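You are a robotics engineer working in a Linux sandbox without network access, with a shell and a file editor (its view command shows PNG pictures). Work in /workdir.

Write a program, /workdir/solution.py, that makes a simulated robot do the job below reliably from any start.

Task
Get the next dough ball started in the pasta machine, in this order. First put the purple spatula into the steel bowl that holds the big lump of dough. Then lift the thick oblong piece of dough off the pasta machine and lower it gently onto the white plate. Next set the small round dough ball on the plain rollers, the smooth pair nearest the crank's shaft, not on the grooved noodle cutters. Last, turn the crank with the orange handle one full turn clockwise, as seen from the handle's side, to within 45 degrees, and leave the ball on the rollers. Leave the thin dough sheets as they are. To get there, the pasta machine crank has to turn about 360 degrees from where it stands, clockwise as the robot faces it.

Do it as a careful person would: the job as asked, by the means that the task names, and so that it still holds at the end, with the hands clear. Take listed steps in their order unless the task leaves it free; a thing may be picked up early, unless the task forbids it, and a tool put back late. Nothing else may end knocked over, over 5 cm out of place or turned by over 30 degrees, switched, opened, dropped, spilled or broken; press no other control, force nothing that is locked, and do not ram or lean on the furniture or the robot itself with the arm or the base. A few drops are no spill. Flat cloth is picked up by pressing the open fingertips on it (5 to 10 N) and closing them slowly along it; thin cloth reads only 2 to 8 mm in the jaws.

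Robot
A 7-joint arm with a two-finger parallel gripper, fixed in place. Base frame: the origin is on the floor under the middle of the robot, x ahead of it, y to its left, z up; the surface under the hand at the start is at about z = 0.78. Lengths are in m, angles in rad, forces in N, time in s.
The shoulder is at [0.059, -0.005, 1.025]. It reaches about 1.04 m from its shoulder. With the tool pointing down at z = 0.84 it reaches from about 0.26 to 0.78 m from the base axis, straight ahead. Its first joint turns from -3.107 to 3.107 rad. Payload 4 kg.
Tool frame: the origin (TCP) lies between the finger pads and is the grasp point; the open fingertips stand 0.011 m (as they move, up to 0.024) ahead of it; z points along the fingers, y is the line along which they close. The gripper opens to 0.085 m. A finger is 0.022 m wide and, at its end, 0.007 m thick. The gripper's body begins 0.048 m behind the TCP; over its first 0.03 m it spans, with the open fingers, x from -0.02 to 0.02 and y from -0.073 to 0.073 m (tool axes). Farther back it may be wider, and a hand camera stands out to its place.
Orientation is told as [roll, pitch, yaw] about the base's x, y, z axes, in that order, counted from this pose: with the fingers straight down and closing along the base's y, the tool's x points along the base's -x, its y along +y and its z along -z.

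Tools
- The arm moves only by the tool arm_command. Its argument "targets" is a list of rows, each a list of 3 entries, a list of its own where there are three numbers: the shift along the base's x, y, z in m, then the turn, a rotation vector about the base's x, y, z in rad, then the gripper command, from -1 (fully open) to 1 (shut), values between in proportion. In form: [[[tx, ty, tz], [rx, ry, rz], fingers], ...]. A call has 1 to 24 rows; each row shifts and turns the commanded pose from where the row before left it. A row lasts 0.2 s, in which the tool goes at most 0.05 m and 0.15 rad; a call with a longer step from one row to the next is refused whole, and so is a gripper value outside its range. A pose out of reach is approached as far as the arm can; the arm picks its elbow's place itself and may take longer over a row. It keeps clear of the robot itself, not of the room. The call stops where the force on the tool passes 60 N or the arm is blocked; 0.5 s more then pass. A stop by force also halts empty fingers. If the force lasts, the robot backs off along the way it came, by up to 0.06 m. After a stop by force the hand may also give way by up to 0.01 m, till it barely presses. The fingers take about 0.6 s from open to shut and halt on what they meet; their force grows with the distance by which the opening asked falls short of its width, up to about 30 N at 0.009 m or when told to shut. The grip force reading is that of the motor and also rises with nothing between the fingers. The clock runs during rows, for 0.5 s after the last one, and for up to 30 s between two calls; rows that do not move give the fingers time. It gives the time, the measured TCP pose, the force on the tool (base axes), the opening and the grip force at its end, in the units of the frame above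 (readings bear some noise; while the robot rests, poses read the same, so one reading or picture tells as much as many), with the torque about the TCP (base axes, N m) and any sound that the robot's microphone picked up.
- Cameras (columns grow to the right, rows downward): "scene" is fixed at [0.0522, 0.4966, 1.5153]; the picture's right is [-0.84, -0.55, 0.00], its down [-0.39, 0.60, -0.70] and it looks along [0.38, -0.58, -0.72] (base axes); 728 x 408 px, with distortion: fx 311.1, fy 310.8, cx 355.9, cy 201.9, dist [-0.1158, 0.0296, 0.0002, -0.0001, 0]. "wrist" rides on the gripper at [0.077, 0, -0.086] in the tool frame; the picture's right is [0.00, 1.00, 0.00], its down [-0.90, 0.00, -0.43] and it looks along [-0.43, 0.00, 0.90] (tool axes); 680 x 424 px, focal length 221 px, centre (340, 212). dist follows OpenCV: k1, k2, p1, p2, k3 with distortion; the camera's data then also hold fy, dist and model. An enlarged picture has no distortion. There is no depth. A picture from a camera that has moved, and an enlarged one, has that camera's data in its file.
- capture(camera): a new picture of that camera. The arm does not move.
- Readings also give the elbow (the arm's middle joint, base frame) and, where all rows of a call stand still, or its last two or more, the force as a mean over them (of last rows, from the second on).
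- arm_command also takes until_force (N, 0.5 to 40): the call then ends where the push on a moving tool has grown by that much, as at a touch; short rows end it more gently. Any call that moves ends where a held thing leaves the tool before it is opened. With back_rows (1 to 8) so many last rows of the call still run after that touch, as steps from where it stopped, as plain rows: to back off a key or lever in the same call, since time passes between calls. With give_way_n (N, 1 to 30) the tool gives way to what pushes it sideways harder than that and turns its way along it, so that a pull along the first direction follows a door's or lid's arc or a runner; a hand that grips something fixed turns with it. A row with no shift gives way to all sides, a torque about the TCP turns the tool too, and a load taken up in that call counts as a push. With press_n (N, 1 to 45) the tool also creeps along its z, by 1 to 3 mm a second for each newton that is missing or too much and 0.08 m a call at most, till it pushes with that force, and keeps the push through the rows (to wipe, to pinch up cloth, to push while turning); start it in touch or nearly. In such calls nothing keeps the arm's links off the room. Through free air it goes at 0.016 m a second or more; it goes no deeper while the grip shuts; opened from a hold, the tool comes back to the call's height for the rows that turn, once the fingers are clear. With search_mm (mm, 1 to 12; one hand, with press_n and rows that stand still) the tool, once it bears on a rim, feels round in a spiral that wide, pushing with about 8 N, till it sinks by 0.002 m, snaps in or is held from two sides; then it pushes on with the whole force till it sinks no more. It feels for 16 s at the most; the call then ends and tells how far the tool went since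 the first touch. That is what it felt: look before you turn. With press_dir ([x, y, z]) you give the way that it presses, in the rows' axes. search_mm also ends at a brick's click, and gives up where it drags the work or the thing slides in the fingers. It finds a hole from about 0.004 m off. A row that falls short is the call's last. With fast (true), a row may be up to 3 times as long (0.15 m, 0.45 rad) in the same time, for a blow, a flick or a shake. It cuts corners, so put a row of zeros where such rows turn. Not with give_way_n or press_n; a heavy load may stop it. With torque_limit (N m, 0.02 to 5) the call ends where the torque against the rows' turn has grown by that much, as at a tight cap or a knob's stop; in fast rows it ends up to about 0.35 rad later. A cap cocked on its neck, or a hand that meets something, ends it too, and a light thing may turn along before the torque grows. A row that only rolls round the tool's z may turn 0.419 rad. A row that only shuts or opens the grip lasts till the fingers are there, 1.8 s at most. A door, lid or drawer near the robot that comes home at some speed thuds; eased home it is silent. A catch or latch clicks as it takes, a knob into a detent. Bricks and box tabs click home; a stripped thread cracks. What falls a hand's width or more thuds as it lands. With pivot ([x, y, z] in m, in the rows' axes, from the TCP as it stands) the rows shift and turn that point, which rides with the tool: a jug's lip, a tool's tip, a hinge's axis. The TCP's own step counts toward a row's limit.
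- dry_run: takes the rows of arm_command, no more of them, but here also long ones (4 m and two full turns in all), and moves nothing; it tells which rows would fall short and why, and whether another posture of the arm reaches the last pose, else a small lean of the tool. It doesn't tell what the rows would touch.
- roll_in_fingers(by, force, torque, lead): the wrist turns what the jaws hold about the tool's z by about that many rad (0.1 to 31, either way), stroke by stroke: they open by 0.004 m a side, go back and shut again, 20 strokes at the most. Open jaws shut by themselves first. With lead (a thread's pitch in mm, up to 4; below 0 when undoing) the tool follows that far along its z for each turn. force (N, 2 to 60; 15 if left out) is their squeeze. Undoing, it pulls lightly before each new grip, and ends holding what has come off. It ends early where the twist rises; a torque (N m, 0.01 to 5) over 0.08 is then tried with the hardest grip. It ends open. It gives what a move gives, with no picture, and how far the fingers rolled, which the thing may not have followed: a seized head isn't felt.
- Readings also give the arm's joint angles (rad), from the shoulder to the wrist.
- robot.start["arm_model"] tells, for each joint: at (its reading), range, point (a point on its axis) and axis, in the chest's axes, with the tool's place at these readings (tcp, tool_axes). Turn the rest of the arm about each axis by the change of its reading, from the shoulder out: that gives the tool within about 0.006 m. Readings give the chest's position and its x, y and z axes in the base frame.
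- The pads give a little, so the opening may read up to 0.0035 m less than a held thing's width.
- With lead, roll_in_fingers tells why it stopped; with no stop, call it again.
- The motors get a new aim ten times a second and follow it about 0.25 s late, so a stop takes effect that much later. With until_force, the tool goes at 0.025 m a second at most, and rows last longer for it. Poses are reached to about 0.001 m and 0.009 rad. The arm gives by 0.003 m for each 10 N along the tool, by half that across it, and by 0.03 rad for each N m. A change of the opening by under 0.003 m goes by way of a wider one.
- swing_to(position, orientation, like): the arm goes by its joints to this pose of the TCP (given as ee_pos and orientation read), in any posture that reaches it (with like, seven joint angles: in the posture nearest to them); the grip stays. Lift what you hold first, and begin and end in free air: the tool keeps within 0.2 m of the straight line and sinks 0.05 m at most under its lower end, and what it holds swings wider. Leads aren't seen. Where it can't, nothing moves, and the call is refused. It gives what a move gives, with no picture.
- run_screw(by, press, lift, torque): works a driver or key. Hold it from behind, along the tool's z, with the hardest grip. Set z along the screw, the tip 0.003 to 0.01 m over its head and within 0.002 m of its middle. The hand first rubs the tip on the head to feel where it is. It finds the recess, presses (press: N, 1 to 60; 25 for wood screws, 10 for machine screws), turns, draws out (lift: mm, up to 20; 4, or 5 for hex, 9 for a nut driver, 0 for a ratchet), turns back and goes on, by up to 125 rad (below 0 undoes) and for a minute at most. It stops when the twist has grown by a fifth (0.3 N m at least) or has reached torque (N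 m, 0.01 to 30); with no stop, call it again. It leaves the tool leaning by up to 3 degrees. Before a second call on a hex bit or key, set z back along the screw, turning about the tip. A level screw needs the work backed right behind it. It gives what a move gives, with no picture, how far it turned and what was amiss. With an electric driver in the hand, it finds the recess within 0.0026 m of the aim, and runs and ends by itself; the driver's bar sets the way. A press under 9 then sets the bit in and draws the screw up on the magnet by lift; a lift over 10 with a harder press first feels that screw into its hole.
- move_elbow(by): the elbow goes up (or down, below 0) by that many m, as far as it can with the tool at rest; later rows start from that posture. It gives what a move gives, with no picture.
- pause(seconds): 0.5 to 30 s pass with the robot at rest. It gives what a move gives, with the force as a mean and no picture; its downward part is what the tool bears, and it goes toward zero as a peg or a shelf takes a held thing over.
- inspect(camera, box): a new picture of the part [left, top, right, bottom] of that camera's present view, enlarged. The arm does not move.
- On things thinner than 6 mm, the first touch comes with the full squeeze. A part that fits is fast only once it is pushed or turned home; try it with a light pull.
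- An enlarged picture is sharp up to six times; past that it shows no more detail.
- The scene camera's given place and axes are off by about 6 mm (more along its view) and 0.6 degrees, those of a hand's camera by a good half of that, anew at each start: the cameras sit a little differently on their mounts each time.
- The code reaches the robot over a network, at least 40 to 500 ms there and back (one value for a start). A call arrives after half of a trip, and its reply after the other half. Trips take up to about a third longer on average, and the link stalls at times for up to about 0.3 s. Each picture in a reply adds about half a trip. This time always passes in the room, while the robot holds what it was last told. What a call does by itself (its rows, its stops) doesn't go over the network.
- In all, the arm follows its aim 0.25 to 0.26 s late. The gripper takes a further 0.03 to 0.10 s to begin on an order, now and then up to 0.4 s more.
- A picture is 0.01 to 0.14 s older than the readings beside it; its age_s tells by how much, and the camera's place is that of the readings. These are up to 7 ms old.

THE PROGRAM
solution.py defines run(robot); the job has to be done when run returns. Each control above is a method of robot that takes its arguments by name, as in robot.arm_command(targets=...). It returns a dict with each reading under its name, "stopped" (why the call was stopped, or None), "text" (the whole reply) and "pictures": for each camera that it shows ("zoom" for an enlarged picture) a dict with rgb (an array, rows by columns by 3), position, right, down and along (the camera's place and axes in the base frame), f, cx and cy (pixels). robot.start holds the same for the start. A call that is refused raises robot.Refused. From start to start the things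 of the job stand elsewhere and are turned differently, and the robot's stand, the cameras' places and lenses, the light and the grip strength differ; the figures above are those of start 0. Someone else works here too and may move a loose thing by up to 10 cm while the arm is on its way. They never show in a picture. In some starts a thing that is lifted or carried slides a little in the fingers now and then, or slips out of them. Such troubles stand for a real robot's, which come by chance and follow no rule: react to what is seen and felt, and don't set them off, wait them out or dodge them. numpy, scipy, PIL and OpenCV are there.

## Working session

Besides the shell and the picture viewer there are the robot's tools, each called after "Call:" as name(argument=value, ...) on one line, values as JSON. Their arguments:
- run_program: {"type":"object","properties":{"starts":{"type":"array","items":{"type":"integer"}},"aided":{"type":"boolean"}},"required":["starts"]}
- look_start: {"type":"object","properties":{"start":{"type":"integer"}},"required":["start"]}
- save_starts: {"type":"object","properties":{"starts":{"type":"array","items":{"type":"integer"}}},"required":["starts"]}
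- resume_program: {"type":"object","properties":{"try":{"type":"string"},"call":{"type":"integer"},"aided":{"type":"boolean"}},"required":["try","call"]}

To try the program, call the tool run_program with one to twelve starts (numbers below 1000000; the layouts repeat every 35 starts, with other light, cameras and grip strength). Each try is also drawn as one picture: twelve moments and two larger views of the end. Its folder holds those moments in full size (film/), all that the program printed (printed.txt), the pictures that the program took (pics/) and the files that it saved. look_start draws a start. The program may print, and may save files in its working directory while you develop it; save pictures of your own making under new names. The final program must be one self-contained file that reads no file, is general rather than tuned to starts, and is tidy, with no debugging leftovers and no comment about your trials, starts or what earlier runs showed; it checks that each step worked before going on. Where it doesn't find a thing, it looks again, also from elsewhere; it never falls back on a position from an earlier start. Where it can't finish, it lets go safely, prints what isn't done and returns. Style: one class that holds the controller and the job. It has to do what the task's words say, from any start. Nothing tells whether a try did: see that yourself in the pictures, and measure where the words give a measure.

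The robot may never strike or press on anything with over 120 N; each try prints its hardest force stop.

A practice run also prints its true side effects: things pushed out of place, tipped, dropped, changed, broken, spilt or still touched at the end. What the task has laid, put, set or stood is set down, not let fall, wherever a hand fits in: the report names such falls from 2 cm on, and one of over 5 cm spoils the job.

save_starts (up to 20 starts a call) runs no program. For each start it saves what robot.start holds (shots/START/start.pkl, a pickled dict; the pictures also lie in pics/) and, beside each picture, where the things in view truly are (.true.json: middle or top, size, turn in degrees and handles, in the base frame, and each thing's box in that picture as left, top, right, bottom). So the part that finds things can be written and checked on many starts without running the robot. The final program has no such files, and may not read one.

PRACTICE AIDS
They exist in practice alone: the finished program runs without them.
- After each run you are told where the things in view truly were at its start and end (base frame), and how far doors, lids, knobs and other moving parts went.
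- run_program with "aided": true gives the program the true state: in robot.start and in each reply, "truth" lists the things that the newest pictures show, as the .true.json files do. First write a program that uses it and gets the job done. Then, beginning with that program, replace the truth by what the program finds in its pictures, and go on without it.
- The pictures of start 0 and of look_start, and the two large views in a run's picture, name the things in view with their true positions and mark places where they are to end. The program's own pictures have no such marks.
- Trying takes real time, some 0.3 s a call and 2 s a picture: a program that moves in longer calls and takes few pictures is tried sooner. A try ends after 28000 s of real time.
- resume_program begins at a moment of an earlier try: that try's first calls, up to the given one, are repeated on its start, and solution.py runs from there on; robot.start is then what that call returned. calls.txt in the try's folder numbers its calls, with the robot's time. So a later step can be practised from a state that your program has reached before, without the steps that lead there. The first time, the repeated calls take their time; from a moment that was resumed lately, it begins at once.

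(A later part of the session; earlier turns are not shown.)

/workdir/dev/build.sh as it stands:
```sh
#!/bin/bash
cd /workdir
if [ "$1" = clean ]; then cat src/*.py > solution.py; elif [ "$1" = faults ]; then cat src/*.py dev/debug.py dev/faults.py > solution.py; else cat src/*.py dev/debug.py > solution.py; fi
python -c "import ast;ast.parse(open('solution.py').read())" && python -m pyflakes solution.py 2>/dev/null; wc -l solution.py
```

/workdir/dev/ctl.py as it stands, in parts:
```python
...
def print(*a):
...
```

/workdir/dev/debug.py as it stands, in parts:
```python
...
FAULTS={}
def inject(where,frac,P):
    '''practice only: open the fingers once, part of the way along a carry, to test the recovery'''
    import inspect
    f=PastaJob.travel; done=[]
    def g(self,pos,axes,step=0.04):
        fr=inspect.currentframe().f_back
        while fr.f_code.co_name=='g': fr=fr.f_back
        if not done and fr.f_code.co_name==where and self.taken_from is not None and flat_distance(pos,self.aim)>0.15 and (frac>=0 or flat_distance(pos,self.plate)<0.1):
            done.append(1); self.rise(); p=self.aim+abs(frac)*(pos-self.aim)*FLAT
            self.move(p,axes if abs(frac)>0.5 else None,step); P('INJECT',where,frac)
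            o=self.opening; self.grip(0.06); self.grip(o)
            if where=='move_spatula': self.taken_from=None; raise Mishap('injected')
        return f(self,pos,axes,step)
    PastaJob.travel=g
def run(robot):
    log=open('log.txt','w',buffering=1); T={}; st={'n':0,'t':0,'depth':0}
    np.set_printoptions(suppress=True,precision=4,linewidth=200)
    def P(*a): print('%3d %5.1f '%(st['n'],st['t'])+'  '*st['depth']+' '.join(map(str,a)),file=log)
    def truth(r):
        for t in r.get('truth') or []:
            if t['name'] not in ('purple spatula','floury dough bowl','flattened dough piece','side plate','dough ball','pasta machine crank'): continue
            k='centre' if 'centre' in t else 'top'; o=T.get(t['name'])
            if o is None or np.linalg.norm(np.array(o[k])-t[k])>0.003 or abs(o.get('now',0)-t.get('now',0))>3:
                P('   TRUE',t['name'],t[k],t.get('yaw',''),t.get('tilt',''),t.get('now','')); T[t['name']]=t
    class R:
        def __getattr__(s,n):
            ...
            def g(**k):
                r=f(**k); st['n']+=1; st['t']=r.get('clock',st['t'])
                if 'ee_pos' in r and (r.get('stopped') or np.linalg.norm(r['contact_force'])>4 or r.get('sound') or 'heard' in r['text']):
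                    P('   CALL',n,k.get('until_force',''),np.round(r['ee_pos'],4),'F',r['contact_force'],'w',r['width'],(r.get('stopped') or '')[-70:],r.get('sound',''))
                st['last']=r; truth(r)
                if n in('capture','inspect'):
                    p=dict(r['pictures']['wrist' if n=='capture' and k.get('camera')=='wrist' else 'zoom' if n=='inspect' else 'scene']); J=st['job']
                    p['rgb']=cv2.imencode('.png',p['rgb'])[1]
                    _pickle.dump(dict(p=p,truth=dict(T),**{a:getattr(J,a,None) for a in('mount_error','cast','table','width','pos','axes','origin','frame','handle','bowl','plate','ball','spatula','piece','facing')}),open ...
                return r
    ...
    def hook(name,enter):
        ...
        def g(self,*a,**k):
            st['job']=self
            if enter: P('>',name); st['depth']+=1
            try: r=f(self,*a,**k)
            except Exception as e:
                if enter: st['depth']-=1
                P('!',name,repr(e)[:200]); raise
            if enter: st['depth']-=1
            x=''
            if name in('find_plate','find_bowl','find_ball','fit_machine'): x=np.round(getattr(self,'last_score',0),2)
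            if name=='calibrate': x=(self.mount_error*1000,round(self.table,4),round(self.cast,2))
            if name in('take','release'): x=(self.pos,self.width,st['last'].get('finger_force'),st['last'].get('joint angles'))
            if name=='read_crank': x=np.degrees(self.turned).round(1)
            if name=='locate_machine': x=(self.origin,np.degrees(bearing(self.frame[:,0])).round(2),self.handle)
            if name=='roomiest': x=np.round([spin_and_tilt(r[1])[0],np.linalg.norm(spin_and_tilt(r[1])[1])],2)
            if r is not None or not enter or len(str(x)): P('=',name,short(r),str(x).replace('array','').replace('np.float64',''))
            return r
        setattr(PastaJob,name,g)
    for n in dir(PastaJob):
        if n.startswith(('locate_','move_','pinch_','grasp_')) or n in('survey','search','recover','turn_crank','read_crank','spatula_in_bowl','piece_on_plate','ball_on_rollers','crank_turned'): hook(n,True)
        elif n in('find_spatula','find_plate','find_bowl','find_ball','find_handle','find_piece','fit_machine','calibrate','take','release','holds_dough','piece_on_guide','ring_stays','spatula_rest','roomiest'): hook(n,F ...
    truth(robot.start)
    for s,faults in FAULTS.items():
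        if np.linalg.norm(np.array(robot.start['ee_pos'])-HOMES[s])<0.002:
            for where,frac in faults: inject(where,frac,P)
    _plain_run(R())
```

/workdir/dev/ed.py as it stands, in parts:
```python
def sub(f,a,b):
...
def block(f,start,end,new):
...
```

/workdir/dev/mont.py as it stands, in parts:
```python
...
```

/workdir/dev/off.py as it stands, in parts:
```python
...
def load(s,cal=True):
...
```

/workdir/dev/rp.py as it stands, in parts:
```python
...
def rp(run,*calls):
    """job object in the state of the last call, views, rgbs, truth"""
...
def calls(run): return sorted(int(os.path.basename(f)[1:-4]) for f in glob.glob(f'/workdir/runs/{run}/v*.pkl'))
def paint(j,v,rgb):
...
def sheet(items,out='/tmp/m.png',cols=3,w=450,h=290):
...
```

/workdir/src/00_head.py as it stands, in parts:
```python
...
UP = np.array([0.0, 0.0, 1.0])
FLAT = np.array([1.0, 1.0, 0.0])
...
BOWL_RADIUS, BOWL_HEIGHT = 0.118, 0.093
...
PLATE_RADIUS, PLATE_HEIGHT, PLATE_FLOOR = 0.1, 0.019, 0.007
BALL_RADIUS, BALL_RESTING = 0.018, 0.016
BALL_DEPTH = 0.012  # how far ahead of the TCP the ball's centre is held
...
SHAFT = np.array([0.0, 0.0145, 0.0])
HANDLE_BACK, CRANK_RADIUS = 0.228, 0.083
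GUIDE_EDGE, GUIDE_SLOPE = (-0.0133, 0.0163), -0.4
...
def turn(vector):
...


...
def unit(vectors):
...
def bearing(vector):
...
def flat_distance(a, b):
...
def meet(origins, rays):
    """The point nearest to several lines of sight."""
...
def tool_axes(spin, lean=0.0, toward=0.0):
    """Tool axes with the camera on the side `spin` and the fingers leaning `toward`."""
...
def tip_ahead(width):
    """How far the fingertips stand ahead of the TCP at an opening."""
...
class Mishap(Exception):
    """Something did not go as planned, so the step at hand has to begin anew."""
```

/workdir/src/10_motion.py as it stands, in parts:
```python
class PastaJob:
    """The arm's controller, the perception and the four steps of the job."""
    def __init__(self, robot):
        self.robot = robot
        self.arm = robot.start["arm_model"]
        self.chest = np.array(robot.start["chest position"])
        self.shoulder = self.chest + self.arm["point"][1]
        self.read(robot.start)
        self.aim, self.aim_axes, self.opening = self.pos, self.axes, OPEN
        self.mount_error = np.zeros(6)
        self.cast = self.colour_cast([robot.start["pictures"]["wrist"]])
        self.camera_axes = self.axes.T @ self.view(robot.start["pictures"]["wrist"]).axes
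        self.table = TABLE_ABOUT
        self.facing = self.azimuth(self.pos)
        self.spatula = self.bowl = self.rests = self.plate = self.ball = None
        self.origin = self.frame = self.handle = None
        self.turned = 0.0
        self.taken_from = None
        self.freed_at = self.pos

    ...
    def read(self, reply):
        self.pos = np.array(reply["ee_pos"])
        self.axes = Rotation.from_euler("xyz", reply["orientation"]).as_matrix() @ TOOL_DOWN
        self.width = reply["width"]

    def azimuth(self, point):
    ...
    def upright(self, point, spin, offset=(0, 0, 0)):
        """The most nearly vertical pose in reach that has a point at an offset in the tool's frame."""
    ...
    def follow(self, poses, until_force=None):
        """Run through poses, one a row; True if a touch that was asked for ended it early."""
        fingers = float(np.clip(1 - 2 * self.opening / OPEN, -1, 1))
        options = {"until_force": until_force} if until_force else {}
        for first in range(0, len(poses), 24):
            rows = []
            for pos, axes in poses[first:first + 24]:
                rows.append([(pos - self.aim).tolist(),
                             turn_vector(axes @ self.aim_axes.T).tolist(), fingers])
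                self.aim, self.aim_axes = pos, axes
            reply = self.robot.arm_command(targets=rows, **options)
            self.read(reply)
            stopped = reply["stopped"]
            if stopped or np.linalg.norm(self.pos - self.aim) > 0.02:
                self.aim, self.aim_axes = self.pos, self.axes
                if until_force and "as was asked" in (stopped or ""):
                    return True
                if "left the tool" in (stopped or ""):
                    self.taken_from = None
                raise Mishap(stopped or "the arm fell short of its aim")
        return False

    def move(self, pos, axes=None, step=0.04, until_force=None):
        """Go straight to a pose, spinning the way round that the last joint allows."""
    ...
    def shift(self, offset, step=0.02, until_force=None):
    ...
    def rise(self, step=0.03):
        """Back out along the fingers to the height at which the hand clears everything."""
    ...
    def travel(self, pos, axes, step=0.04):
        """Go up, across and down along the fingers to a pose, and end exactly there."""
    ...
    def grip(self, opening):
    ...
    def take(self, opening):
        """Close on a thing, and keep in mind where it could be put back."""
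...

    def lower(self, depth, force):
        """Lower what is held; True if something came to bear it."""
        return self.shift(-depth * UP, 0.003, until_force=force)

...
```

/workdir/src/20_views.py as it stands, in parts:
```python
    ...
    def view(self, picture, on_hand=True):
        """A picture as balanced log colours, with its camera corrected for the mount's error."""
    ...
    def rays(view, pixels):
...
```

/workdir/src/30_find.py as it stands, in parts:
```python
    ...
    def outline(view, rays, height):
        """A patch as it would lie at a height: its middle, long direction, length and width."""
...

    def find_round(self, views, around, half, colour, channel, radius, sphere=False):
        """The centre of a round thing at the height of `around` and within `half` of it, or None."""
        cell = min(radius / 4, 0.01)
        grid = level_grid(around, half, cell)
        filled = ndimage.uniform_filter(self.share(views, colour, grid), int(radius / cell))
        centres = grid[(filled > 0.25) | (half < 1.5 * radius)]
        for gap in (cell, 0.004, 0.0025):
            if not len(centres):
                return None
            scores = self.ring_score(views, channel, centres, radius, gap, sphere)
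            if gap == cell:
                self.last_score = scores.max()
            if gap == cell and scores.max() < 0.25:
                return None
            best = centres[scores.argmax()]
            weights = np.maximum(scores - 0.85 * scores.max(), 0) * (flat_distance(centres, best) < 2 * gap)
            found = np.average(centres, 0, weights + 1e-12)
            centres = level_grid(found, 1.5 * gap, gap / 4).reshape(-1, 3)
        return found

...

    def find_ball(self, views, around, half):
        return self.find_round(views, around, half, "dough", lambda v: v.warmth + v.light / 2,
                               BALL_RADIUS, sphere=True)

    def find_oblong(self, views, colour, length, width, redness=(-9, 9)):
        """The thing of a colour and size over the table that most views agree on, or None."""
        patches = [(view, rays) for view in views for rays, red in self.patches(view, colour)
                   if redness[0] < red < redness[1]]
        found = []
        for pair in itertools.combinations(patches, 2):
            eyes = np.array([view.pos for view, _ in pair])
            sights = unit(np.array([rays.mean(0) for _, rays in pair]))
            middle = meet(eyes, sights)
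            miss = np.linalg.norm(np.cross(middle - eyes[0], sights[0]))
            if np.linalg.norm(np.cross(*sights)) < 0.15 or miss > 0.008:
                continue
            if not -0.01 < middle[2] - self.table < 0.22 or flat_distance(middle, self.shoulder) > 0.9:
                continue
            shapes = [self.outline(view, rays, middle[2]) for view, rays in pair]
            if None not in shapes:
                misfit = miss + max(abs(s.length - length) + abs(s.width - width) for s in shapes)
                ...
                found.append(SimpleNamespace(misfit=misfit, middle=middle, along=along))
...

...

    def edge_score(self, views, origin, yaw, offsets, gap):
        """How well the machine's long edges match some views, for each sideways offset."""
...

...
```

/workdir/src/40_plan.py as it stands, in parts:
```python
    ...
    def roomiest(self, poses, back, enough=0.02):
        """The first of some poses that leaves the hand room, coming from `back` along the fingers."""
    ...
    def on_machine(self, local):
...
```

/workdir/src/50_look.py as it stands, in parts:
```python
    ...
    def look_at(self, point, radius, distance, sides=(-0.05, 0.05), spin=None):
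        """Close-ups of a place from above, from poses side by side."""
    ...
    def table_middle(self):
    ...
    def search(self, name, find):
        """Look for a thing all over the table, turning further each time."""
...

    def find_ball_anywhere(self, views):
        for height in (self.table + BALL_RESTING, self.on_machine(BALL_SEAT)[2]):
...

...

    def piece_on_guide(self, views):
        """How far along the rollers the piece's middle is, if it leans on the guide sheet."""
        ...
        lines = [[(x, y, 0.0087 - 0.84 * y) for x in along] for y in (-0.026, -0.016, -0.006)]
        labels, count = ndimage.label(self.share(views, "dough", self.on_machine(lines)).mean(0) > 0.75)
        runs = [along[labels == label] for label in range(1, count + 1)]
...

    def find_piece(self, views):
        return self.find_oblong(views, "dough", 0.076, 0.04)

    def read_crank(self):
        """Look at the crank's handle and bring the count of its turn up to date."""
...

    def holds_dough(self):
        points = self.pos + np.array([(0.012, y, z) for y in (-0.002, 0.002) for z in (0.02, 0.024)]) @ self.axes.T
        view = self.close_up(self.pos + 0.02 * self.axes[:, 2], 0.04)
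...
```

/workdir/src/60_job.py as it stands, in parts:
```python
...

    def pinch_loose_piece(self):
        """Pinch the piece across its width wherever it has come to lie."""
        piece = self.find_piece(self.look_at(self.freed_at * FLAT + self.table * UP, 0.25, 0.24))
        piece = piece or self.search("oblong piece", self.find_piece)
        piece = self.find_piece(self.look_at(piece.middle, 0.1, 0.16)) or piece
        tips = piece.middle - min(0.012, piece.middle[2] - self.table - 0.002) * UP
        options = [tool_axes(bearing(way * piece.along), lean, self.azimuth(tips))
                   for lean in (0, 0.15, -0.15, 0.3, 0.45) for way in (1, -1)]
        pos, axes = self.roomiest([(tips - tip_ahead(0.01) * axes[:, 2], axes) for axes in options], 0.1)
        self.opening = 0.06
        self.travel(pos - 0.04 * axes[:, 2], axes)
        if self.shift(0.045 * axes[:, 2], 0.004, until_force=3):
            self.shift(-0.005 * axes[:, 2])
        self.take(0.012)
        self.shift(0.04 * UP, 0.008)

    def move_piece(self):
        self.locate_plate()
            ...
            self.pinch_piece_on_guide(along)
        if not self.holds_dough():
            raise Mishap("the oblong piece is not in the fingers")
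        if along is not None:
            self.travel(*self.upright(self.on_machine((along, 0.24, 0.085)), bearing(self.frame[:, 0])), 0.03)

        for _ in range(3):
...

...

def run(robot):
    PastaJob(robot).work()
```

View /workdir/runs/016_start14/film.png

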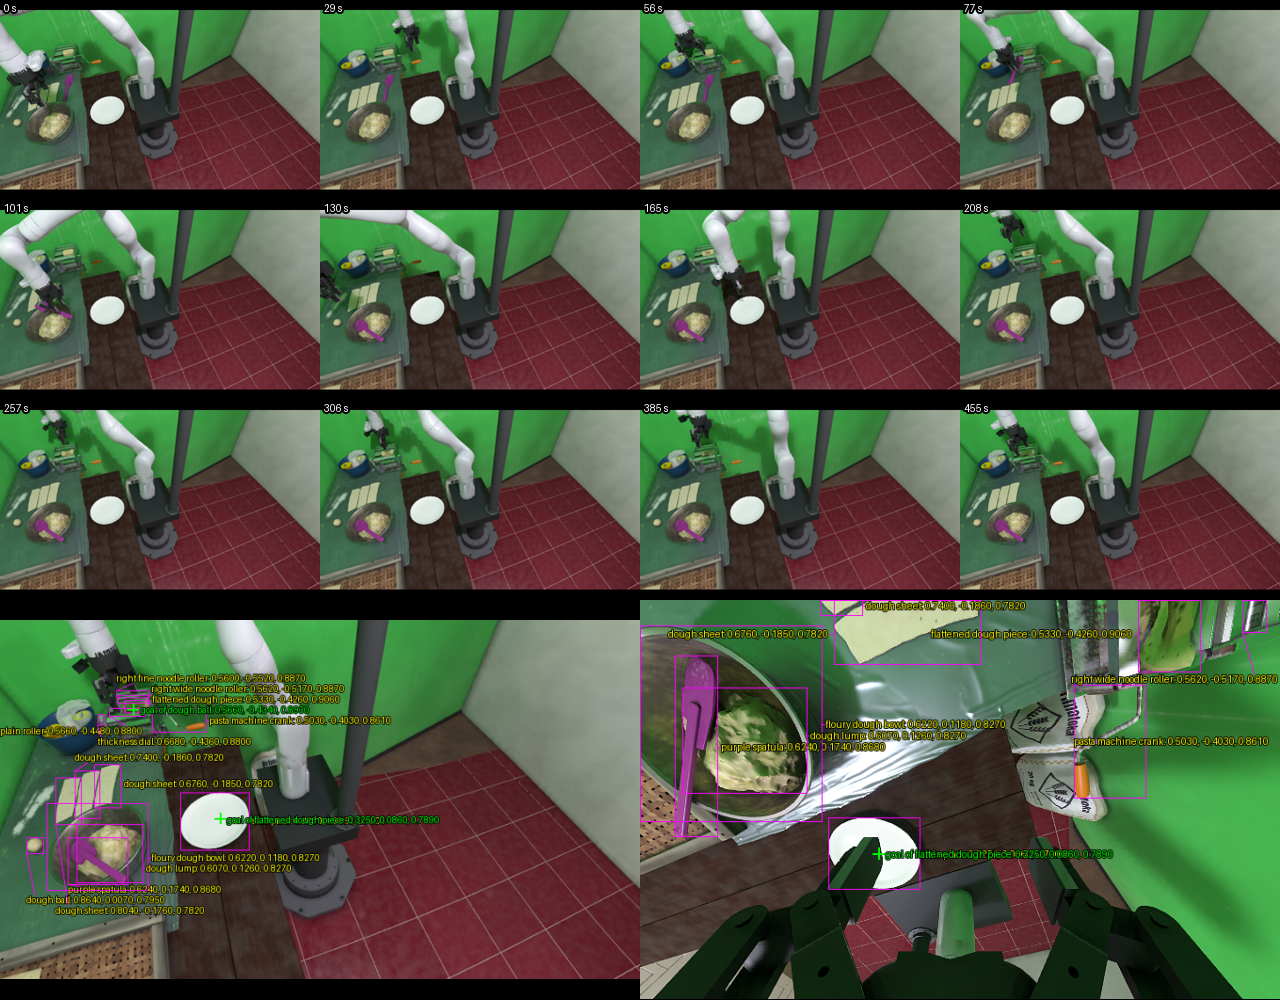

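```bash
cd /workdir; cat dev/rp.py; ls runs/016_start7/v1[0-3]*.pkl | tr '\n' ' '; python dev/rp.py 016_start7 107 121 123 125 127 && cp /tmp/m.png /tmp/m1.png;  ls runs/016_start14/v1[0-6]*.pkl | tr '\n' ' '; python dev/rp.py 016_start14 104 132 134 140 142 150 && cp /tmp/m.png /tmp/m2.png
```

```text
import sys,glob,pickle,time,os; sys.path.insert(0,'/workdir/dev')
from mont import mont
from types import SimpleNamespace
exec(''.join(open(f).read() for f in sorted(glob.glob('/workdir/src/*.py'))))
np.set_printoptions(suppress=True,precision=4,linewidth=170)
_S=pickle.load(open('/workdir/shots/0/start.pkl','rb'))
def rp(run,*calls):
    """job object in the state of the last call, views, rgbs, truth"""
    j=PastaJob(SimpleNamespace(start=_S)); V=[];I=[]
    for c in calls:
        d=pickle.load(open(f'/workdir/runs/{run}/v{c:03d}.pkl','rb')); p=d.pop('p'); T=d.pop('truth')
        p['rgb']=cv2.imdecode(p['rgb'],1); j.__dict__.update(d); V.append(j.view(p)); I.append(p['rgb'])
    return j,V,I,T
def calls(run): return sorted(int(os.path.basename(f)[1:-4]) for f in glob.glob(f'/workdir/runs/{run}/v*.pkl'))
def paint(j,v,rgb):
    im=(rgb[...,::-1]*0.6).astype(np.uint8)
    for c,col in (('purple',(255,0,255)),('orange',(0,100,255)),('white',(255,255,255)),('dough',(0,255,255))):
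        m=j.coloured(v,c); im[m]=im[m]*0.4+np.array(col)*0.6
    return im
def sheet(items,out='/tmp/m.png',cols=3,w=450,h=290):
    tiles=[]
    for name,im in items:
        s=min(w/im.shape[1],h/im.shape[0]); t=np.zeros((h,w,3),np.uint8); r=cv2.resize(im,None,fx=s,fy=s,interpolation=cv2.INTER_AREA)[:h,:w]; t[:r.shape[0],:r.shape[1]]=r
        cv2.putText(t,str(name),(3,14),0,0.5,(0,0,0),3); cv2.putText(t,str(name),(3,14),0,0.5,(0,255,255),1); tiles.append(t)
    while len(tiles)%cols: tiles.append(np.zeros((h,w,3),np.uint8))
    cv2.imwrite(out,np.vstack([np.hstack(tiles[i:i+cols]) for i in range(0,len(tiles),cols)]))
if __name__=='__main__':
    run=sys.argv[1]; cs=[int(c) for c in sys.argv[2:]]
    if len(cs)==2 and cs[1]<0: cs=[c for c in calls(run) if cs[0]<=c<=-cs[1]]
    j,V,I,T=rp(run,*cs); sheet([(c,i[...,::-1]) for c,i in zip(cs,I)],cols=min(3,len(cs)))
runs/016_start7/v107.pkl runs/016_start7/v113.pkl runs/016_start7/v115.pkl runs/016_start7/v117.pkl runs/016_start7/v119.pkl runs/016_start7/v121.pkl runs/016_start7/v123.pkl runs/016_start7/v125.pkl runs/016_start7/v127.pkl runs/016_start7/v135.pkl runs/016_start7/v137.pkl runs/016_start7/v139.pkl runs/016_start14/v104.pkl runs/016_start14/v113.pkl runs/016_start14/v117.pkl runs/016_start14/v128.pkl runs/016_start14/v130.pkl runs/016_start14/v132.pkl runs/016_start14/v134.pkl runs/016_start14/v136.pkl runs/016_start14/v138.pkl runs/016_start14/v140.pkl runs/016_start14/v142.pkl runs/016_start14/v150.pkl runs/016_start14/v152.pkl runs/016_start14/v155.pkl runs/016_start14/v165.pkl runs/016_start14/v167.pkl runs/016_start14/v169.pkl 
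```

View /tmp/m1.png

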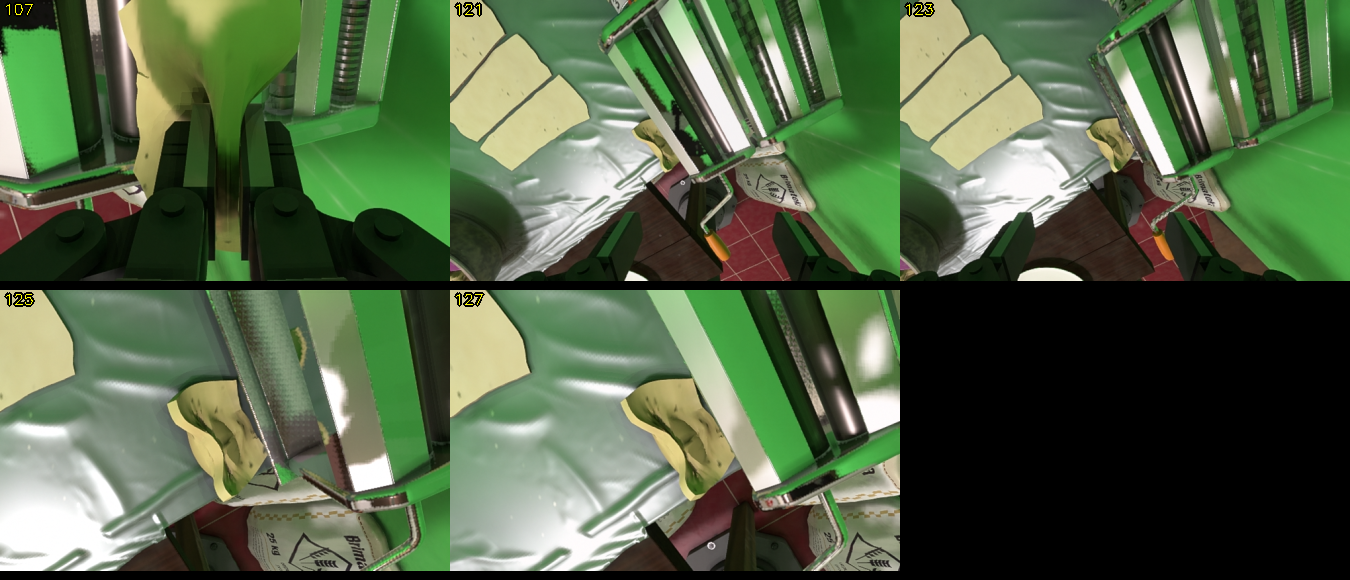

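View /tmp/m2.png

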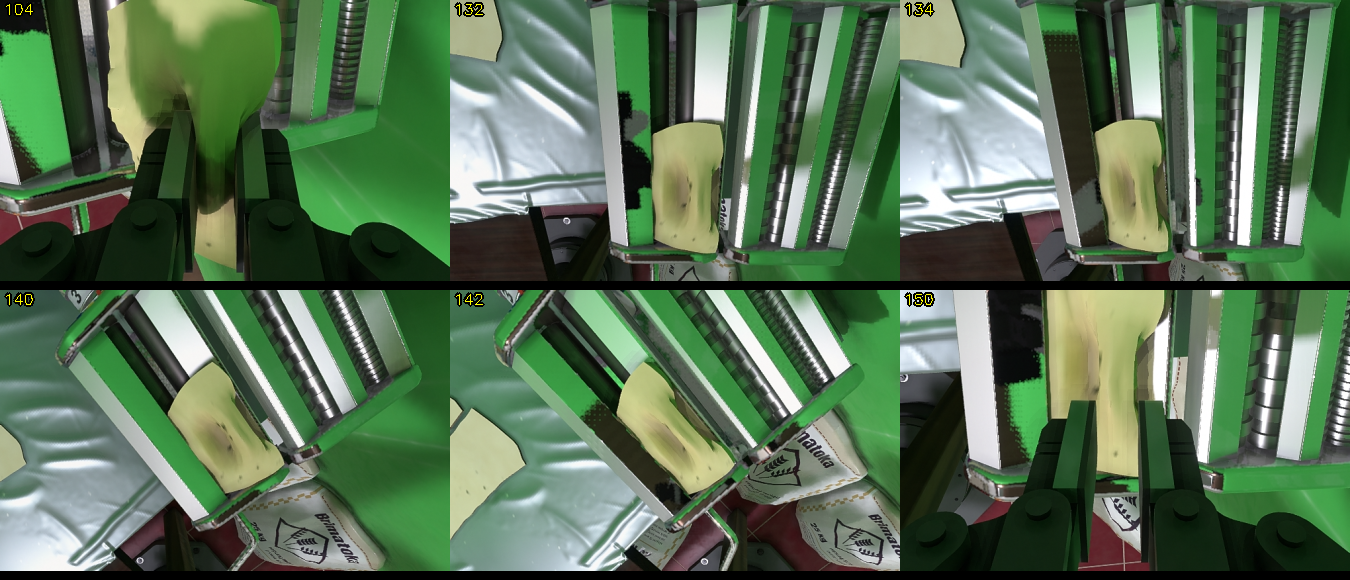

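```bash
cd /workdir; for r in runs/01[1256]_start*; do echo -n "$r: "; awk '/> pinch_piece_on_guide|> pinch_loose|> move_ball|> grasp_spatula/{k=$4} /= take/{ if(k!="grasp_spatula"){ sub(/.*\]\), /,""); split($0,a,","); printf "%s w=%s f=%s | ", substr(k,7,5), a[1], a[2]} }' $r/log.txt; echo; done; python - <<'E'
import pickle
s=pickle.load(open('/workdir/shots/0/start.pkl','rb')); print([k for k in s]); print(s['text'][:1500])
E
grep -n "^10[3-9]\|^ *10[3-9]" runs/016_start7/calls.txt | cut -c1-400
```

```text
runs/011_start1: piece w=0.0114 f= 4.7 | all w=0.0289 f= 2.7 | 
runs/011_start5: 
runs/011_start8: piece w=0.0111 f= 3.5 | all w=0.0292 f= 3.3 | 
runs/011_start9: piece w=0.01 f= 3.7 | all w=0.0288 f= 2.2 | 
runs/012_start10: piece w=0.0117 f= 4.4 | all w=0.0276 f= 2.9 | 
runs/012_start11: piece w=0.0101 f= 5.3 | all w=0.0285 f= 3.0 | 
runs/012_start2: piece w=0.0094 f= 4.9 | all w=0.0288 f= 2.5 | 
runs/012_start3: piece w=0.0107 f= 5.3 | all w=0.0289 f= 2.2 | 
runs/012_start4: piece w=0.0099 f= 4.6 | all w=0.028 f= 3.0 | 
runs/012_start5: piece w=0.0108 f= 4.9 | all w=0.0287 f= 2.8 | 
runs/012_start6: piece w=0.01 f= 4.2 | all w=0.0269 f= 3.5 | 
runs/012_start7: piece w=0.0106 f= 3.3 | all w=0.0292 f= 2.3 | 
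runs/015_start12: piece w=0.0099 f= 4.4 | all w=0.0291 f= 2.3 | 
runs/015_start13: piece w=0.0105 f= 4.8 | all w=0.0283 f= 2.7 | 
runs/015_start14: piece w=0.0094 f= 4.4 | all w=0.0271 f= 2.7 | 
runs/015_start15: piece w=0.0116 f= 4.3 | all w=0.0295 f= 2.4 | 
runs/015_start16: piece w=0.0095 f= 3.4 | all w=0.0287 f= 2.9 | 
runs/015_start17: piece w=0.0103 f= 4.2 | all w=0.0288 f= 2.4 | 
runs/015_start18: piece w=0.0111 f= 4.7 | all w=0.0288 f= 2.8 | 
runs/015_start19: piece w=0.0103 f= 3.8 | all w=0.0286 f= 2.3 | 
runs/015_start40: piece w=0.011 f= 3.6 | all w=0.0292 f= 2.5 | 
runs/016_start12: piece w=0.0114 f= 4.2 | all w=0.0293 f= 2.7 | 
runs/016_start13: piece w=0.0113 f= 4.4 | all w=0.0267 f= 3.2 | 
runs/016_start14: piece w=0.0104 f= 3.8 | loose w=0.012 f= 0.5 | loose w=0.0119 f= 0.2 | loose w=0.0155 f= 13.4 | loose w=0.0351 f= 16.3 | 
runs/016_start16: piece w=0.0105 f= 4.6 | all w=0.0283 f= 2.2 | 
runs/016_start17: piece w=0.0111 f= 4.9 | loose w=0.0131 f= 3.5 | all w=0.0282 f= 2.9 | 
runs/016_start2: piece w=0.0104 f= 4.8 | all w=0.0273 f= 2.4 | 
runs/016_start3: piece w=0.011 f= 4.6 | loose w=0.0112 f= 3.6 | all w=0.0287 f= 2.9 | all w=0.0277 f= 3.6 | 
runs/016_start7: piece w=0.007 f= 8.3 | 
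['stopped', 'text', 'clock', 'ee_pos', 'orientation', 'contact_force', 'ft_torque', 'width', 'finger_force', 'joint angles', 'elbow', 'chest position', 'chest axes', 'pictures', 'arm_model']
clock: 0.0
ee_pos: [0.3652, -0.0902, 1.1757]
orientation: [0.0, 0.0, 0.0]
contact_force: [-0.4, 0.0, 0.5]
ft_torque: [0.01, 0.01, 0.0]
width: 0.0851
finger_force: 0.1
joint angles: [-0.143, 0.01, 0.15, 1.433, -0.002, 1.696, -2.848]
elbow: [0.0656, -0.0075, 1.4462]
chest position: [0.0, 0.0, 1.0246]
chest axes: [[1.0, -0.0002, 0.0], [0.0002, 1.0, 0.0], [0.0, 0.0, 1.0]]
103:103 164.1 s arm_command
104:104 165.8 s arm_command
105:105 167.4 s arm_command
106:106 169.0 s arm_command
107:107 169.0 s inspect
108:108 170.5 s arm_command
109:109 171.7 s arm_command
```

```bash
cd /workdir; python - <<'E'
import json,glob
f=sorted(glob.glob('shots/0/pics/*true.json'))
for g in f:
    d=json.load(open(g)); d=d if isinstance(d,list) else d.get('things',d)
    for t in d:
        if any(k in t['name'] for k in('piece','ball','machine','basin','tub','sheet')): print({k:v for k,v in t.items() if k!='box'})
    print()
E
cat > /tmp/t.py <<'E'
import sys; sys.path.insert(0,'/workdir/dev')
from rp import *
it=[]
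for run,cs in (('016_start14',(132,134,252,)),('016_start7',(123,125,152))):
    cs=[min(calls(run),key=lambda k:abs(k-c)) for c in cs]
    j,V,I,T=rp(run,*cs)
    for c,v,i in zip(cs,V,I): it.append((c,paint(j,v,i)))
sheet(it)
E
python /tmp/t.py; sed -n '/> move_ball/,/> turn_crank/p' runs/016_start17/log.txt | cut -c1-160
```

```text
{'name': 'flattened dough piece', 'centre': [0.532, -0.397, 0.901], 'corners': [[0.567, -0.381, 0.885], [0.498, -0.378, 0.889], [0.495, -0.413, 0.909], [0.564, -0.417, 0.911]], 'top_z': 0.916}
{'name': 'dough ball', 'centre': [0.864, 0.057, 0.795], 'corners': [[0.882, 0.065, 0.796], [0.854, 0.077, 0.793], [0.848, 0.045, 0.793], [0.874, 0.038, 0.793]], 'top_z': 0.814}
{'name': 'pasta machine rollers', 'top': [0.566, -0.384, 0.893], 'size': [0.06, 0.136], 'yaw': -93.0}
{'name': 'pasta machine crank', 'centre': [0.503, -0.345, 0.871], 'handles': [[0.343, -0.281, 0.848]], 'moves': 'turns', 'axis': [1.0, -0.05, 0.0], 'pivot': [0.567, -0.369, 0.88], 'now': -0.0, 'shut_open': [0.0, 360.0]}

{'name': 'flattened dough piece', 'centre': [0.532, -0.397, 0.901], 'corners': [[0.567, -0.381, 0.885], [0.498, -0.378, 0.889], [0.495, -0.413, 0.909], [0.564, -0.417, 0.911]], 'top_z': 0.916}
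{'name': 'dough ball', 'centre': [0.864, 0.057, 0.795], 'corners': [[0.882, 0.065, 0.796], [0.854, 0.077, 0.793], [0.848, 0.045, 0.793], [0.874, 0.038, 0.793]], 'top_z': 0.814}
{'name': 'pasta machine rollers', 'top': [0.566, -0.384, 0.893], 'size': [0.06, 0.136], 'yaw': -93.0}
{'name': 'pasta machine crank', 'centre': [0.503, -0.345, 0.871], 'handles': [[0.343, -0.281, 0.848]], 'moves': 'turns', 'axis': [1.0, -0.05, 0.0], 'pivot': [0.567, -0.369, 0.88], 'now': -0.0, 'shut_open': [0.0, 360.0]}

182 269.4 > move_ball
182 269.4   > locate_ball
186 274.1     = find_ball [0.8628 0.0091 0.7979] 0.74
186 274.1   = locate_ball [0.8628 0.0091 0.7979] 
186 274.1   = roomiest ([0.8593 0.009  0.8094] <(3, 3)>) [0.01 0.3 ]
191 282.2   = find_ball [0.8626 0.0106 0.7979] 0.63
194 287.4   = take None (([0.8584, 0.0095, 0.8097]), 0.0282, 2.9, [0.086, 1.239, 0.332, 0.524, -0.342, 1.105, 0.099])
195 288.8      TRUE dough ball [0.855, 0.009, 0.824]   
196 291.0      TRUE dough ball [0.816, 0.011, 0.956]   
197 291.0   = holds_dough True 
198 295.2      TRUE dough ball [0.565, -0.433, 0.953]   
198 295.2   INJECT move_ball 1.0
199 296.6      TRUE dough ball [0.566, -0.432, 0.912]   
205 301.6   = holds_dough True 
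206 303.5      CALL arm_command 1.5 [ 0.5677 -0.4351  0.9397] F [0.3, 0.3, 0.5] w 0.0286 ommanded pose now lies on the row's line, as far along as the tool got 
206 303.5      TRUE dough ball [0.568, -0.431, 0.91]   
208 306.5   = release None (([ 0.5676, -0.4347,  0.9795]), 0.0496, 0.1, [-0.583, 1.019, 0.628, 0.464, -0.534, 1.726, -0.766])
208 306.5 > ball_on_rollers
212 310.9   = find_ball [ 0.568  -0.4265  0.9109] 0.72
212 310.9 = ball_on_rollers True 
212 310.9 > turn_crank
```

View /tmp/m.png

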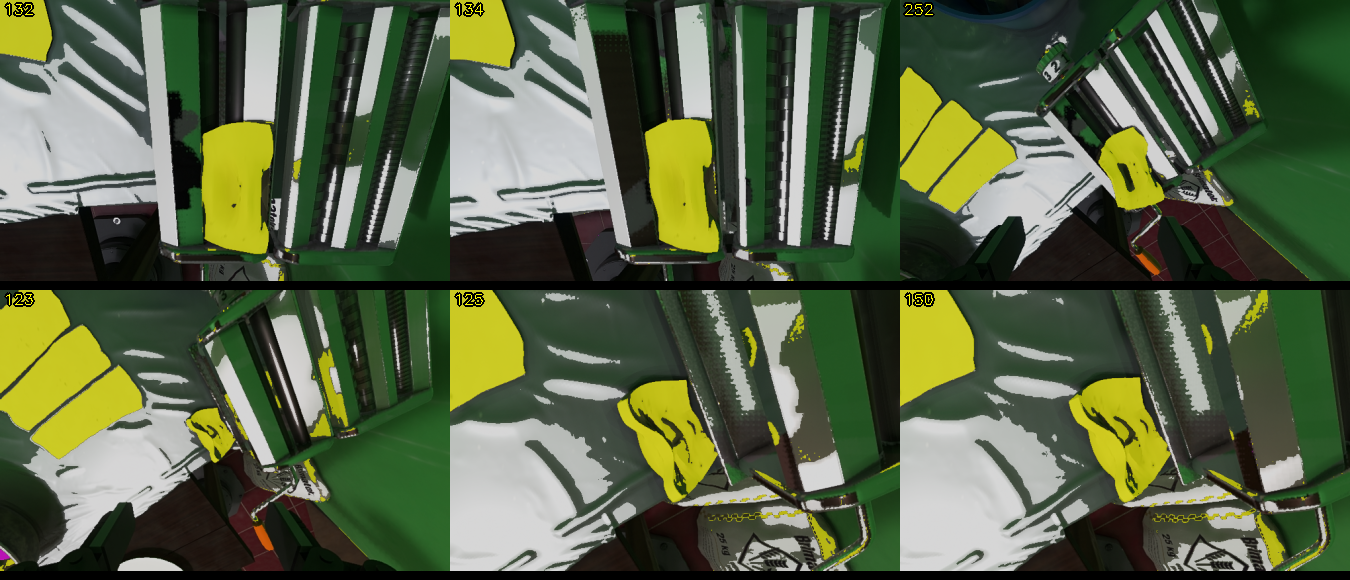

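```bash
cd /workdir; cat dev/ed.py; cat > /tmp/e1.py <<'E'
import sys; sys.path.insert(0,'/workdir/dev')
from ed import *
sub('10_motion.py','''        self.width = reply["width"]
''','''        self.width, self.squeeze = reply["width"], reply["finger_force"]
''')
block('30_find.py','    def find_oblong(self','    def edge_score','''    def find_oblongs(self, views, colour, size, slack, redness=(-9, 9)):
        """The things of a colour and size over the table; those that most views agree on come first."""
        patches = [(view, rays) for view in views for rays, red in self.patches(view, colour)
                   if redness[0] < red < redness[1]]
        found = []
        for pair in itertools.combinations(patches, 2):
            eyes = np.array([view.pos for view, _ in pair])
            sights = unit(np.array([rays.mean(0) for _, rays in pair]))
            middle = meet(eyes, sights)
            miss = np.linalg.norm(np.cross(middle - eyes[0], sights[0]))
            if np.linalg.norm(np.cross(*sights)) < 0.15 or miss > 0.008:
                continue
            if not -0.01 < middle[2] - self.table < 0.22 or flat_distance(middle, self.shoulder) > 0.9:
                continue
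            one, other = (self.outline(view, rays, middle[2]) for view, rays in pair)
            if one is not None and other is not None:
                misfit = miss + max(abs(s.length - size[0]) + abs(s.width - size[1]) for s in (one, other))
                along = unit(one.along + other.along * np.sign(one.along @ other.along))
                found.append(SimpleNamespace(misfit=misfit, middle=middle, along=along))
        found = [f for f in found if f.misfit < slack]
        return sorted(found, key=lambda f: (-sum(flat_distance(f.middle, g.middle) < 0.02 for g in found),
                                            f.misfit))

    def find_handle(self, views):
        return next(iter(self.find_oblongs(views, "orange", HANDLE_SIZE, 0.04, (0.15, 9))), None)

    def find_piece(self, views):
        others = [(self.ball, 0.03), (self.bowl, BOWL_RADIUS), (self.on_machine(self.handle), 0.06)]
        for piece in self.find_oblongs(views, "dough", PIECE_SIZE, 0.055):
            if all(other is None or flat_distance(piece.middle, other) > radius for other, radius in others):
                return piece
        return None

''')
sub('00_head.py','BALL_RADIUS, BALL_RESTING','PIECE_SIZE = (0.076, 0.045)\nBALL_RADIUS, BALL_RESTING')
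sub('00_head.py','HANDLE_BACK, CRANK_RADIUS = 0.228, 0.083','HANDLE_BACK, HANDLE_SIZE, CRANK_RADIUS = 0.228, (0.08, 0.025), 0.083')
sub('50_look.py','.mean(0) > 0.75)','.mean(0) > 0.6)')
block('50_look.py','    def find_piece(self','    def read_crank','''    def locate_piece(self):
        """Find the piece where it has come to lie, beginning where it left the hand."""
        piece = self.find_piece(self.look_at(self.freed_at * FLAT + self.table * UP, 0.25, 0.24))
        for spin in (None, bearing(self.frame[:, 0])):
            piece = piece or self.search("oblong piece", self.find_piece)
            closer = self.find_piece(self.look_at(piece.middle, 0.1, 0.16, (-0.04, 0.04), spin))
            if closer is not None:
                return closer
        raise Mishap("the oblong piece is not made out")

''')
block('60_job.py','    def pinch_loose_piece','    def move_piece','''    def pinch_loose_piece(self):
        """Press the fingertips on the piece wherever it lies and pinch it up, each try another way round."""
        piece = self.locate_piece()
        sides = np.roll([0.5, 0, 0.25, 0.75], -self.pinches) * np.pi + bearing(piece.along)
        self.pinches += 1
        options = [tool_axes(side + flip) @ turn((0, pitch, 0)) for pitch in (0, 0.2, -0.2, 0.4, -0.4, 0.55, -0.55)
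                   for side in sides for flip in (0, np.pi)]
        self.opening = 0.045
        pos, axes = self.roomiest([(piece.middle - tip_ahead(self.opening) * axes[:, 2], axes)
                                   for axes in options], 0.1, 0.01)
        self.travel(pos - 0.03 * axes[:, 2], axes)
        self.shift(0.055 * axes[:, 2], 0.002, until_force=3)
        self.grip(0.03)
        self.take(0.009)
        self.shift(-0.04 * axes[:, 2], 0.008)

''')
sub('10_motion.py','        self.turned = 0.0\n','        self.turned, self.pinches = 0.0, 0\n')
sub('../dev/debug.py',"if name=='read_crank'","if name=='holds_dough': x=(self.width,self.squeeze)\n            if name=='read_crank'")
E
python /tmp/e1.py; cat > dev/faults.py <<'E'

FAULTS={}
_f=PastaJob.move_spatula
def _skip(self): self.freed_at=np.array([0.5364,-0.3203,0.9])
PastaJob.move_spatula=_skip
PastaJob.turn_crank=lambda self:None
PastaJob.crank_turned=lambda self:True
E
dev/build.sh faults; grep -n "^11[0-3] " runs/016_start7/calls.txt
```

```text
def sub(f,a,b):
    f='/workdir/'+f; s=open(f).read(); assert s.count(a)==1,(f,a,s.count(a)); open(f,'w').write(s.replace(a,b))
def block(f,start,end,new):
    f='/workdir/'+f; s=open(f).read(); a=s.index(start); b=s.index(end,a+1) if end else len(s); open(f,'w').write(s[:a]+new+s[b:])
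1249 solution.py
110:110 173.4 s arm_command
111:111 174.8 s arm_command
112:112 177.7 s arm_command
113:113 177.8 s inspectTraceback (most recent call last):
  File "/tmp/e1.py", line 3, in <module>
    sub('10_motion.py','''        self.width = reply["width"]
    ~~~^^^^^^^^^^^^^^^^^^^^^^^^^^^^^^^^^^^^^^^^^^^^^^^^^^^^^^
    ''','''        self.width, self.squeeze = reply["width"], reply["finger_force"]
    ^^^^^^^^^^^^^^^^^^^^^^^^^^^^^^^^^^^^^^^^^^^^^^^^^^^^^^^^^^^^^^^^^^^^^^^^^^^^^^^
    ''')
    ^^^^
  File "/workdir/dev/ed.py", line 2, in sub
    f='/workdir/'+f; s=open(f).read(); assert s.count(a)==1,(f,a,s.count(a)); open(f,'w').write(s.replace(a,b))
                       ~~~~^^^
FileNotFoundError: [Errno 2] No such file or directory: '/workdir/10_motion.py'
```

```bash
cd /workdir; sed -i "s#f='/workdir/'+f;#f='/workdir/'+('src/' if f[0].isdigit() else '')+f;#" dev/ed.py; sed -i "s#'../dev/debug.py'#'dev/debug.py'#" /tmp/e1.py; python /tmp/e1.py; dev/build.sh faults
```

```text
1265 solution.py
```

Call:
resume_program(try="016_start7", call=111, aided=true)

```text
start 7: the program crashed; ended at 177 s after 0 calls; force stops 0; side effects: none; picture: runs/017_start7/film.png
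truly, at the start (base frame, m): purple spatula middle [0.532, -0.083, 0.784], turned 61.0 degrees; floury dough bowl middle [0.608, 0.208, 0.827], turned -90.0 degrees; flattened dough piece middle [0.532, -0.397, 0.901]; side plate middle [0.299, 0.035, 0.79], turned -69.0 degrees; dough ball middle [0.864, 0.057, 0.795]; pasta machine rollers top [0.566, -0.384, 0.893], turned -93.0 degrees; pasta machine crank middle [0.503, -0.345, 0.871], turned to -0.0 degrees (shut 0.0, open 360.0); plain roller middle [0.566, -0.398, 0.88], turned to -0.0 degrees (shut 0.0, open 360.0)
truly, at the end (base frame, m): purple spatula middle [0.663, 0.205, 0.868], turned 42.0 degrees; floury dough bowl middle [0.608, 0.208, 0.827], turned -90.0 degrees; flattened dough piece middle [0.54, -0.15, 0.786]; side plate middle [0.299, 0.035, 0.79], turned -69.0 degrees; dough ball middle [0.864, 0.057, 0.795]; pasta machine rollers top [0.566, -0.384, 0.893], turned -93.0 degrees; pasta machine crank middle [0.503, -0.345, 0.871], turned to -0.2 degrees (shut 0.0, open 360.0); dough sheet middle [0.676, -0.135, 0.782]; plain roller middle [0.566, -0.398, 0.88], turned to -0.2 degrees (shut 0.0, open 360.0); dough sheet middle [0.74, -0.136, 0.782]; thickness dial middle [0.668, -0.386, 0.88], turned to 45.0 degrees (shut 0.0, open 270.0); dough sheet middle [0.804, -0.126, 0.782]; right wide noodle roller middle [0.562, -0.467, 0.887], turned to 0.0 degrees (shut 0.0, open 360.0); left fine noodle roller middle [0.561, -0.485, 0.887], turned to 0.0 degrees (shut 0.0, open 360.0); right fine noodle roller middle [0.56, -0.502, 0.887], turned to 0.0 degrees (shut 0.0, open 360.0); dough lump middle [0.616, 0.224, 0.827]
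truly, parts that move: pasta machine crank turns from 0 (shut) to 360 (open) degrees: -0 at the start, -0.2 to -0 on the way, -0.2 at the end; plain roller turns from 0 (shut) to 360 (open) degrees: -0 at the start, -0.2 to -0 on the way, -0.2 at the end; thickness dial turns from 0 (shut) to 270 (open) degrees: 45 at the start, 45 to 45 on the way, 45 at the end; left wide noodle roller turns from 0 (shut) to 360 (open) degrees: 0 at the start, 0 to 0 on the way, 0 at the end; right wide noodle roller turns from 0 (shut) to 360 (open) degrees: 0 at the start, 0 to 0 on the way, 0 at the end; right fine noodle roller turns from 0 (shut) to 360 (open) degrees: 0 at the start, 0 to 0 on the way, 0 at the end; left fine noodle roller turns from 0 (shut) to 360 (open) degrees: 0 at the start, 0 to 0 on the way, 0 at the end
Traceback (most recent call last):
  File "solution.py", line 1258, in run
    _plain_run(R())
    ~~~~~~~~~~^^^^^
  File "solution.py", line 1178, in run
    PastaJob(robot).work()
    ~~~~~~~~^^^^^^^
  File "solution.py", line 129, in __init__
    self.cast = self.colour_cast([robot.start["pictures"]["wrist"]])
                                  ~~~~~~~~~~~~~~~~~~~~~~~^^^^^^^^^
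KeyError: 'wrist'
```

```bash
cd /workdir; cat > /tmp/e2.py <<'E'
import sys; sys.path.insert(0,'/workdir/dev')
from ed import *
block('10_motion.py','            stopped = reply["stopped"]','        return False\n\n    def move','''            stopped = reply["stopped"] or ""
            lost = self.taken_from is not None and ("left the tool" in stopped or not self.holding())
            if lost or stopped or np.linalg.norm(self.pos - self.aim) > 0.02:
                self.aim, self.aim_axes = self.pos, self.axes
                if lost:
                    self.taken_from = None
                    raise Mishap("the fingers are empty")
                if until_force and "as was asked" in stopped:
                    return True
                raise Mishap(stopped or "the arm fell short of its aim")
''')
sub('10_motion.py','''    def lower(self, depth, force):''','''    def holding(self):
        """Whether something keeps the fingers apart; a doubtful reading is taken twice."""
        if self.squeeze < 1.0:
            self.read(self.robot.pause(seconds=0.5))
        return self.squeeze >= 1.0 and self.width > 0.004

    def lower(self, depth, force):''')
sub('60_job.py','''        if not self.holds_dough():
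            raise Mishap("the oblong piece is not in the fingers")
        if along is not None:
            self.travel(*self.upright(self.on_machine((along, 0.24, 0.085)), bearing(self.frame[:, 0])), 0.03)
''','''        if (self.pos - self.origin) @ self.frame[:, 1] < 0.15:
            for over_table in ((-0.005, 0.06, 0.09), (-0.03, 0.24, 0.09)):
                self.travel(*self.upright(self.on_machine(over_table), bearing(self.frame[:, 0])), 0.03)
''')
sub('60_job.py','''                if not self.holds_dough():
                    raise Mishap("the oblong piece has left the fingers")
''','')
sub('60_job.py','''        if not self.holds_dough():
            raise Mishap("the ball is not in the fingers")
''','')
sub('60_job.py','''        if not self.holds_dough():
            raise Mishap("the ball has left the fingers")
''','')
block('50_look.py','\n    def holds_dough',None,'\n')
block('50_look.py','    def find_ball_anywhere','    def piece_on_guide','''    def find_stray_ball(self, views):
        """The ball wherever it has come to lie: as a patch of its own, or on the thin sheets."""
        for patch in self.find_oblongs(views, "dough", (2 * BALL_RADIUS,) * 2, 0.025):
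            ball = self.find_ball(views, patch.middle, 0.015, 0.4)
            if ball is not None:
                return ball
        return self.find_ball(views, self.table_middle() + BALL_RESTING * UP, 0.6, 0.35)

    def locate_ball(self):
        """Find the ball from close by: where it was, else where it left the hand, else anywhere."""
        def near_hand():
            return self.find_stray_ball(self.look_at(self.freed_at * FLAT + self.table * UP, 0.25, 0.24))

        for guess in (lambda: self.ball, near_hand, lambda: self.search("ball", self.find_stray_ball)):
            place = guess()
            if place is not None:
                self.ball = self.find_ball(self.look_at(place, 0.14, 0.22, (-0.04, 0.04)), place, 0.12, 0.35)
                if self.ball is not None:
                    return self.ball
        raise Mishap("the ball is not made out")

''')
sub('30_find.py','''    def find_ball(self, views, around, half):
        return self.find_round(views, around, half, "dough", lambda v: v.warmth + v.light / 2,
                               BALL_RADIUS, sphere=True)''','''    def find_ball(self, views, around, half, least=0.25):
        return self.find_round(views, around, half, "dough", lambda v: v.warmth + v.light / 2,
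                               BALL_RADIUS, least, sphere=True)''')
sub('30_find.py','colour, channel, radius, sphere=False):','colour, channel, radius, least=0.25, sphere=False):')
sub('30_find.py','scores.max() < 0.25:','scores.max() < least:')
sub('dev/debug.py',"                st['last']=r; truth(r)","                if n=='arm_command' and st['job'].taken_from is not None and st['job'].opening>0.005: P('   HOLD',r['width'],r['finger_force'])\n                st['last']=r; truth(r)")
block('dev/debug.py','def inject(','def run(robot)','''def inject(where,at,P):
    \'\'\'practice only: open the fingers once during a carry, to test the recovery\'\'\'
    import inspect
    f=PastaJob.travel; done=[]
    def g(self,pos,axes,step=0.04):
        fr=inspect.currentframe().f_back
        while fr.f_code.co_name=='g': fr=fr.f_back
        if not done and fr.f_code.co_name==where and self.taken_from is not None and (at!='plate' or flat_distance(pos,self.plate)<0.1):
            done.append(1); self.rise()
            if at=='plate': self.move(self.plate*FLAT+self.aim[2]*UP+(0.085,-0.02,0),None,step)
            elif isinstance(at,tuple): self.move(self.on_machine(at+(0,))*FLAT+self.aim[2]*UP,None,step)
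            else: self.move(self.aim+at*(pos-self.aim)*FLAT,axes if at>0.5 else None,step)
            P('INJECT',where,at)
            o,t=self.opening,self.taken_from; self.taken_from=None; self.grip(0.06); self.grip(o); self.taken_from=t; self.grip(o)
        return f(self,pos,axes,step)
    PastaJob.travel=g
''')
sub('dev/debug.py',"st={'n':0,'t':0,'depth':0}","st={'n':0,'t':0,'depth':0,'job':SimpleNamespace(taken_from=None)}")
sub('dev/debug.py',"'find_piece',","'find_piece','find_stray_ball',")
E
python /tmp/e2.py; cat > dev/faults.py <<'E'

FAULTS={0:[('move_piece',(-0.036,-0.015)),('move_ball',0.12)],
        1:[('move_piece',(-0.02,0.025)),('move_ball',0.3)],
        3:[('move_piece',(-0.01,0.055)),('move_ball',0.45)],
        4:[('move_piece',(-0.03,0.09)),('move_ball',0.6)],
        6:[('move_piece',(-0.01,0.13)),('move_ball',0.75)],
        7:[('move_piece',(-0.12,0.28)),('move_ball',0.88)],
        8:[('move_piece','plate'),('move_ball',1.0)]}
PastaJob.turn_crank=lambda self:None
PastaJob.crank_turned=lambda self:True
E
dev/build.sh faults; python dev/stats.py 015 2>&1 | tail -12
```

```text
1271 solution.py
015_start18  table 0.7808 [0.52 0.6  0.48] [0.59 0.65 0.47] mz 0.8792
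    bowl 3/.74 1/.67 1/.64 1/.6 6/.49 1/.73
    plate 0/.78 0/.75 0/.71 1/.71 0/.79
    ball 4/.74 3/.73 3/.65 5/.72 5/.72
015_start19  table 0.7824 [0.55 0.58 0.49] [0.61 0.65 0.46] mz 0.8795
    bowl 1/.77 0/.61 0/.64 1/.55 1/.55 1/.67
    plate 1/.91 0/.79 0/.76 1/.72 0/.81
    ball 5/.67 3/.74 3/.66 5/.71 5/.71
015_start40  table 0.7802 [0.55 0.63 0.48] [0.6  0.64 0.5 ] mz 0.8790
    bowl 2/.74 1/.61 1/.63 1/.59 8/.46 1/.69
    plate 1/.91 1/.76 1/.77 1/.74 1/.81
    ball 4/.72 2/.74 4/.62 6/.71 6/.7
```

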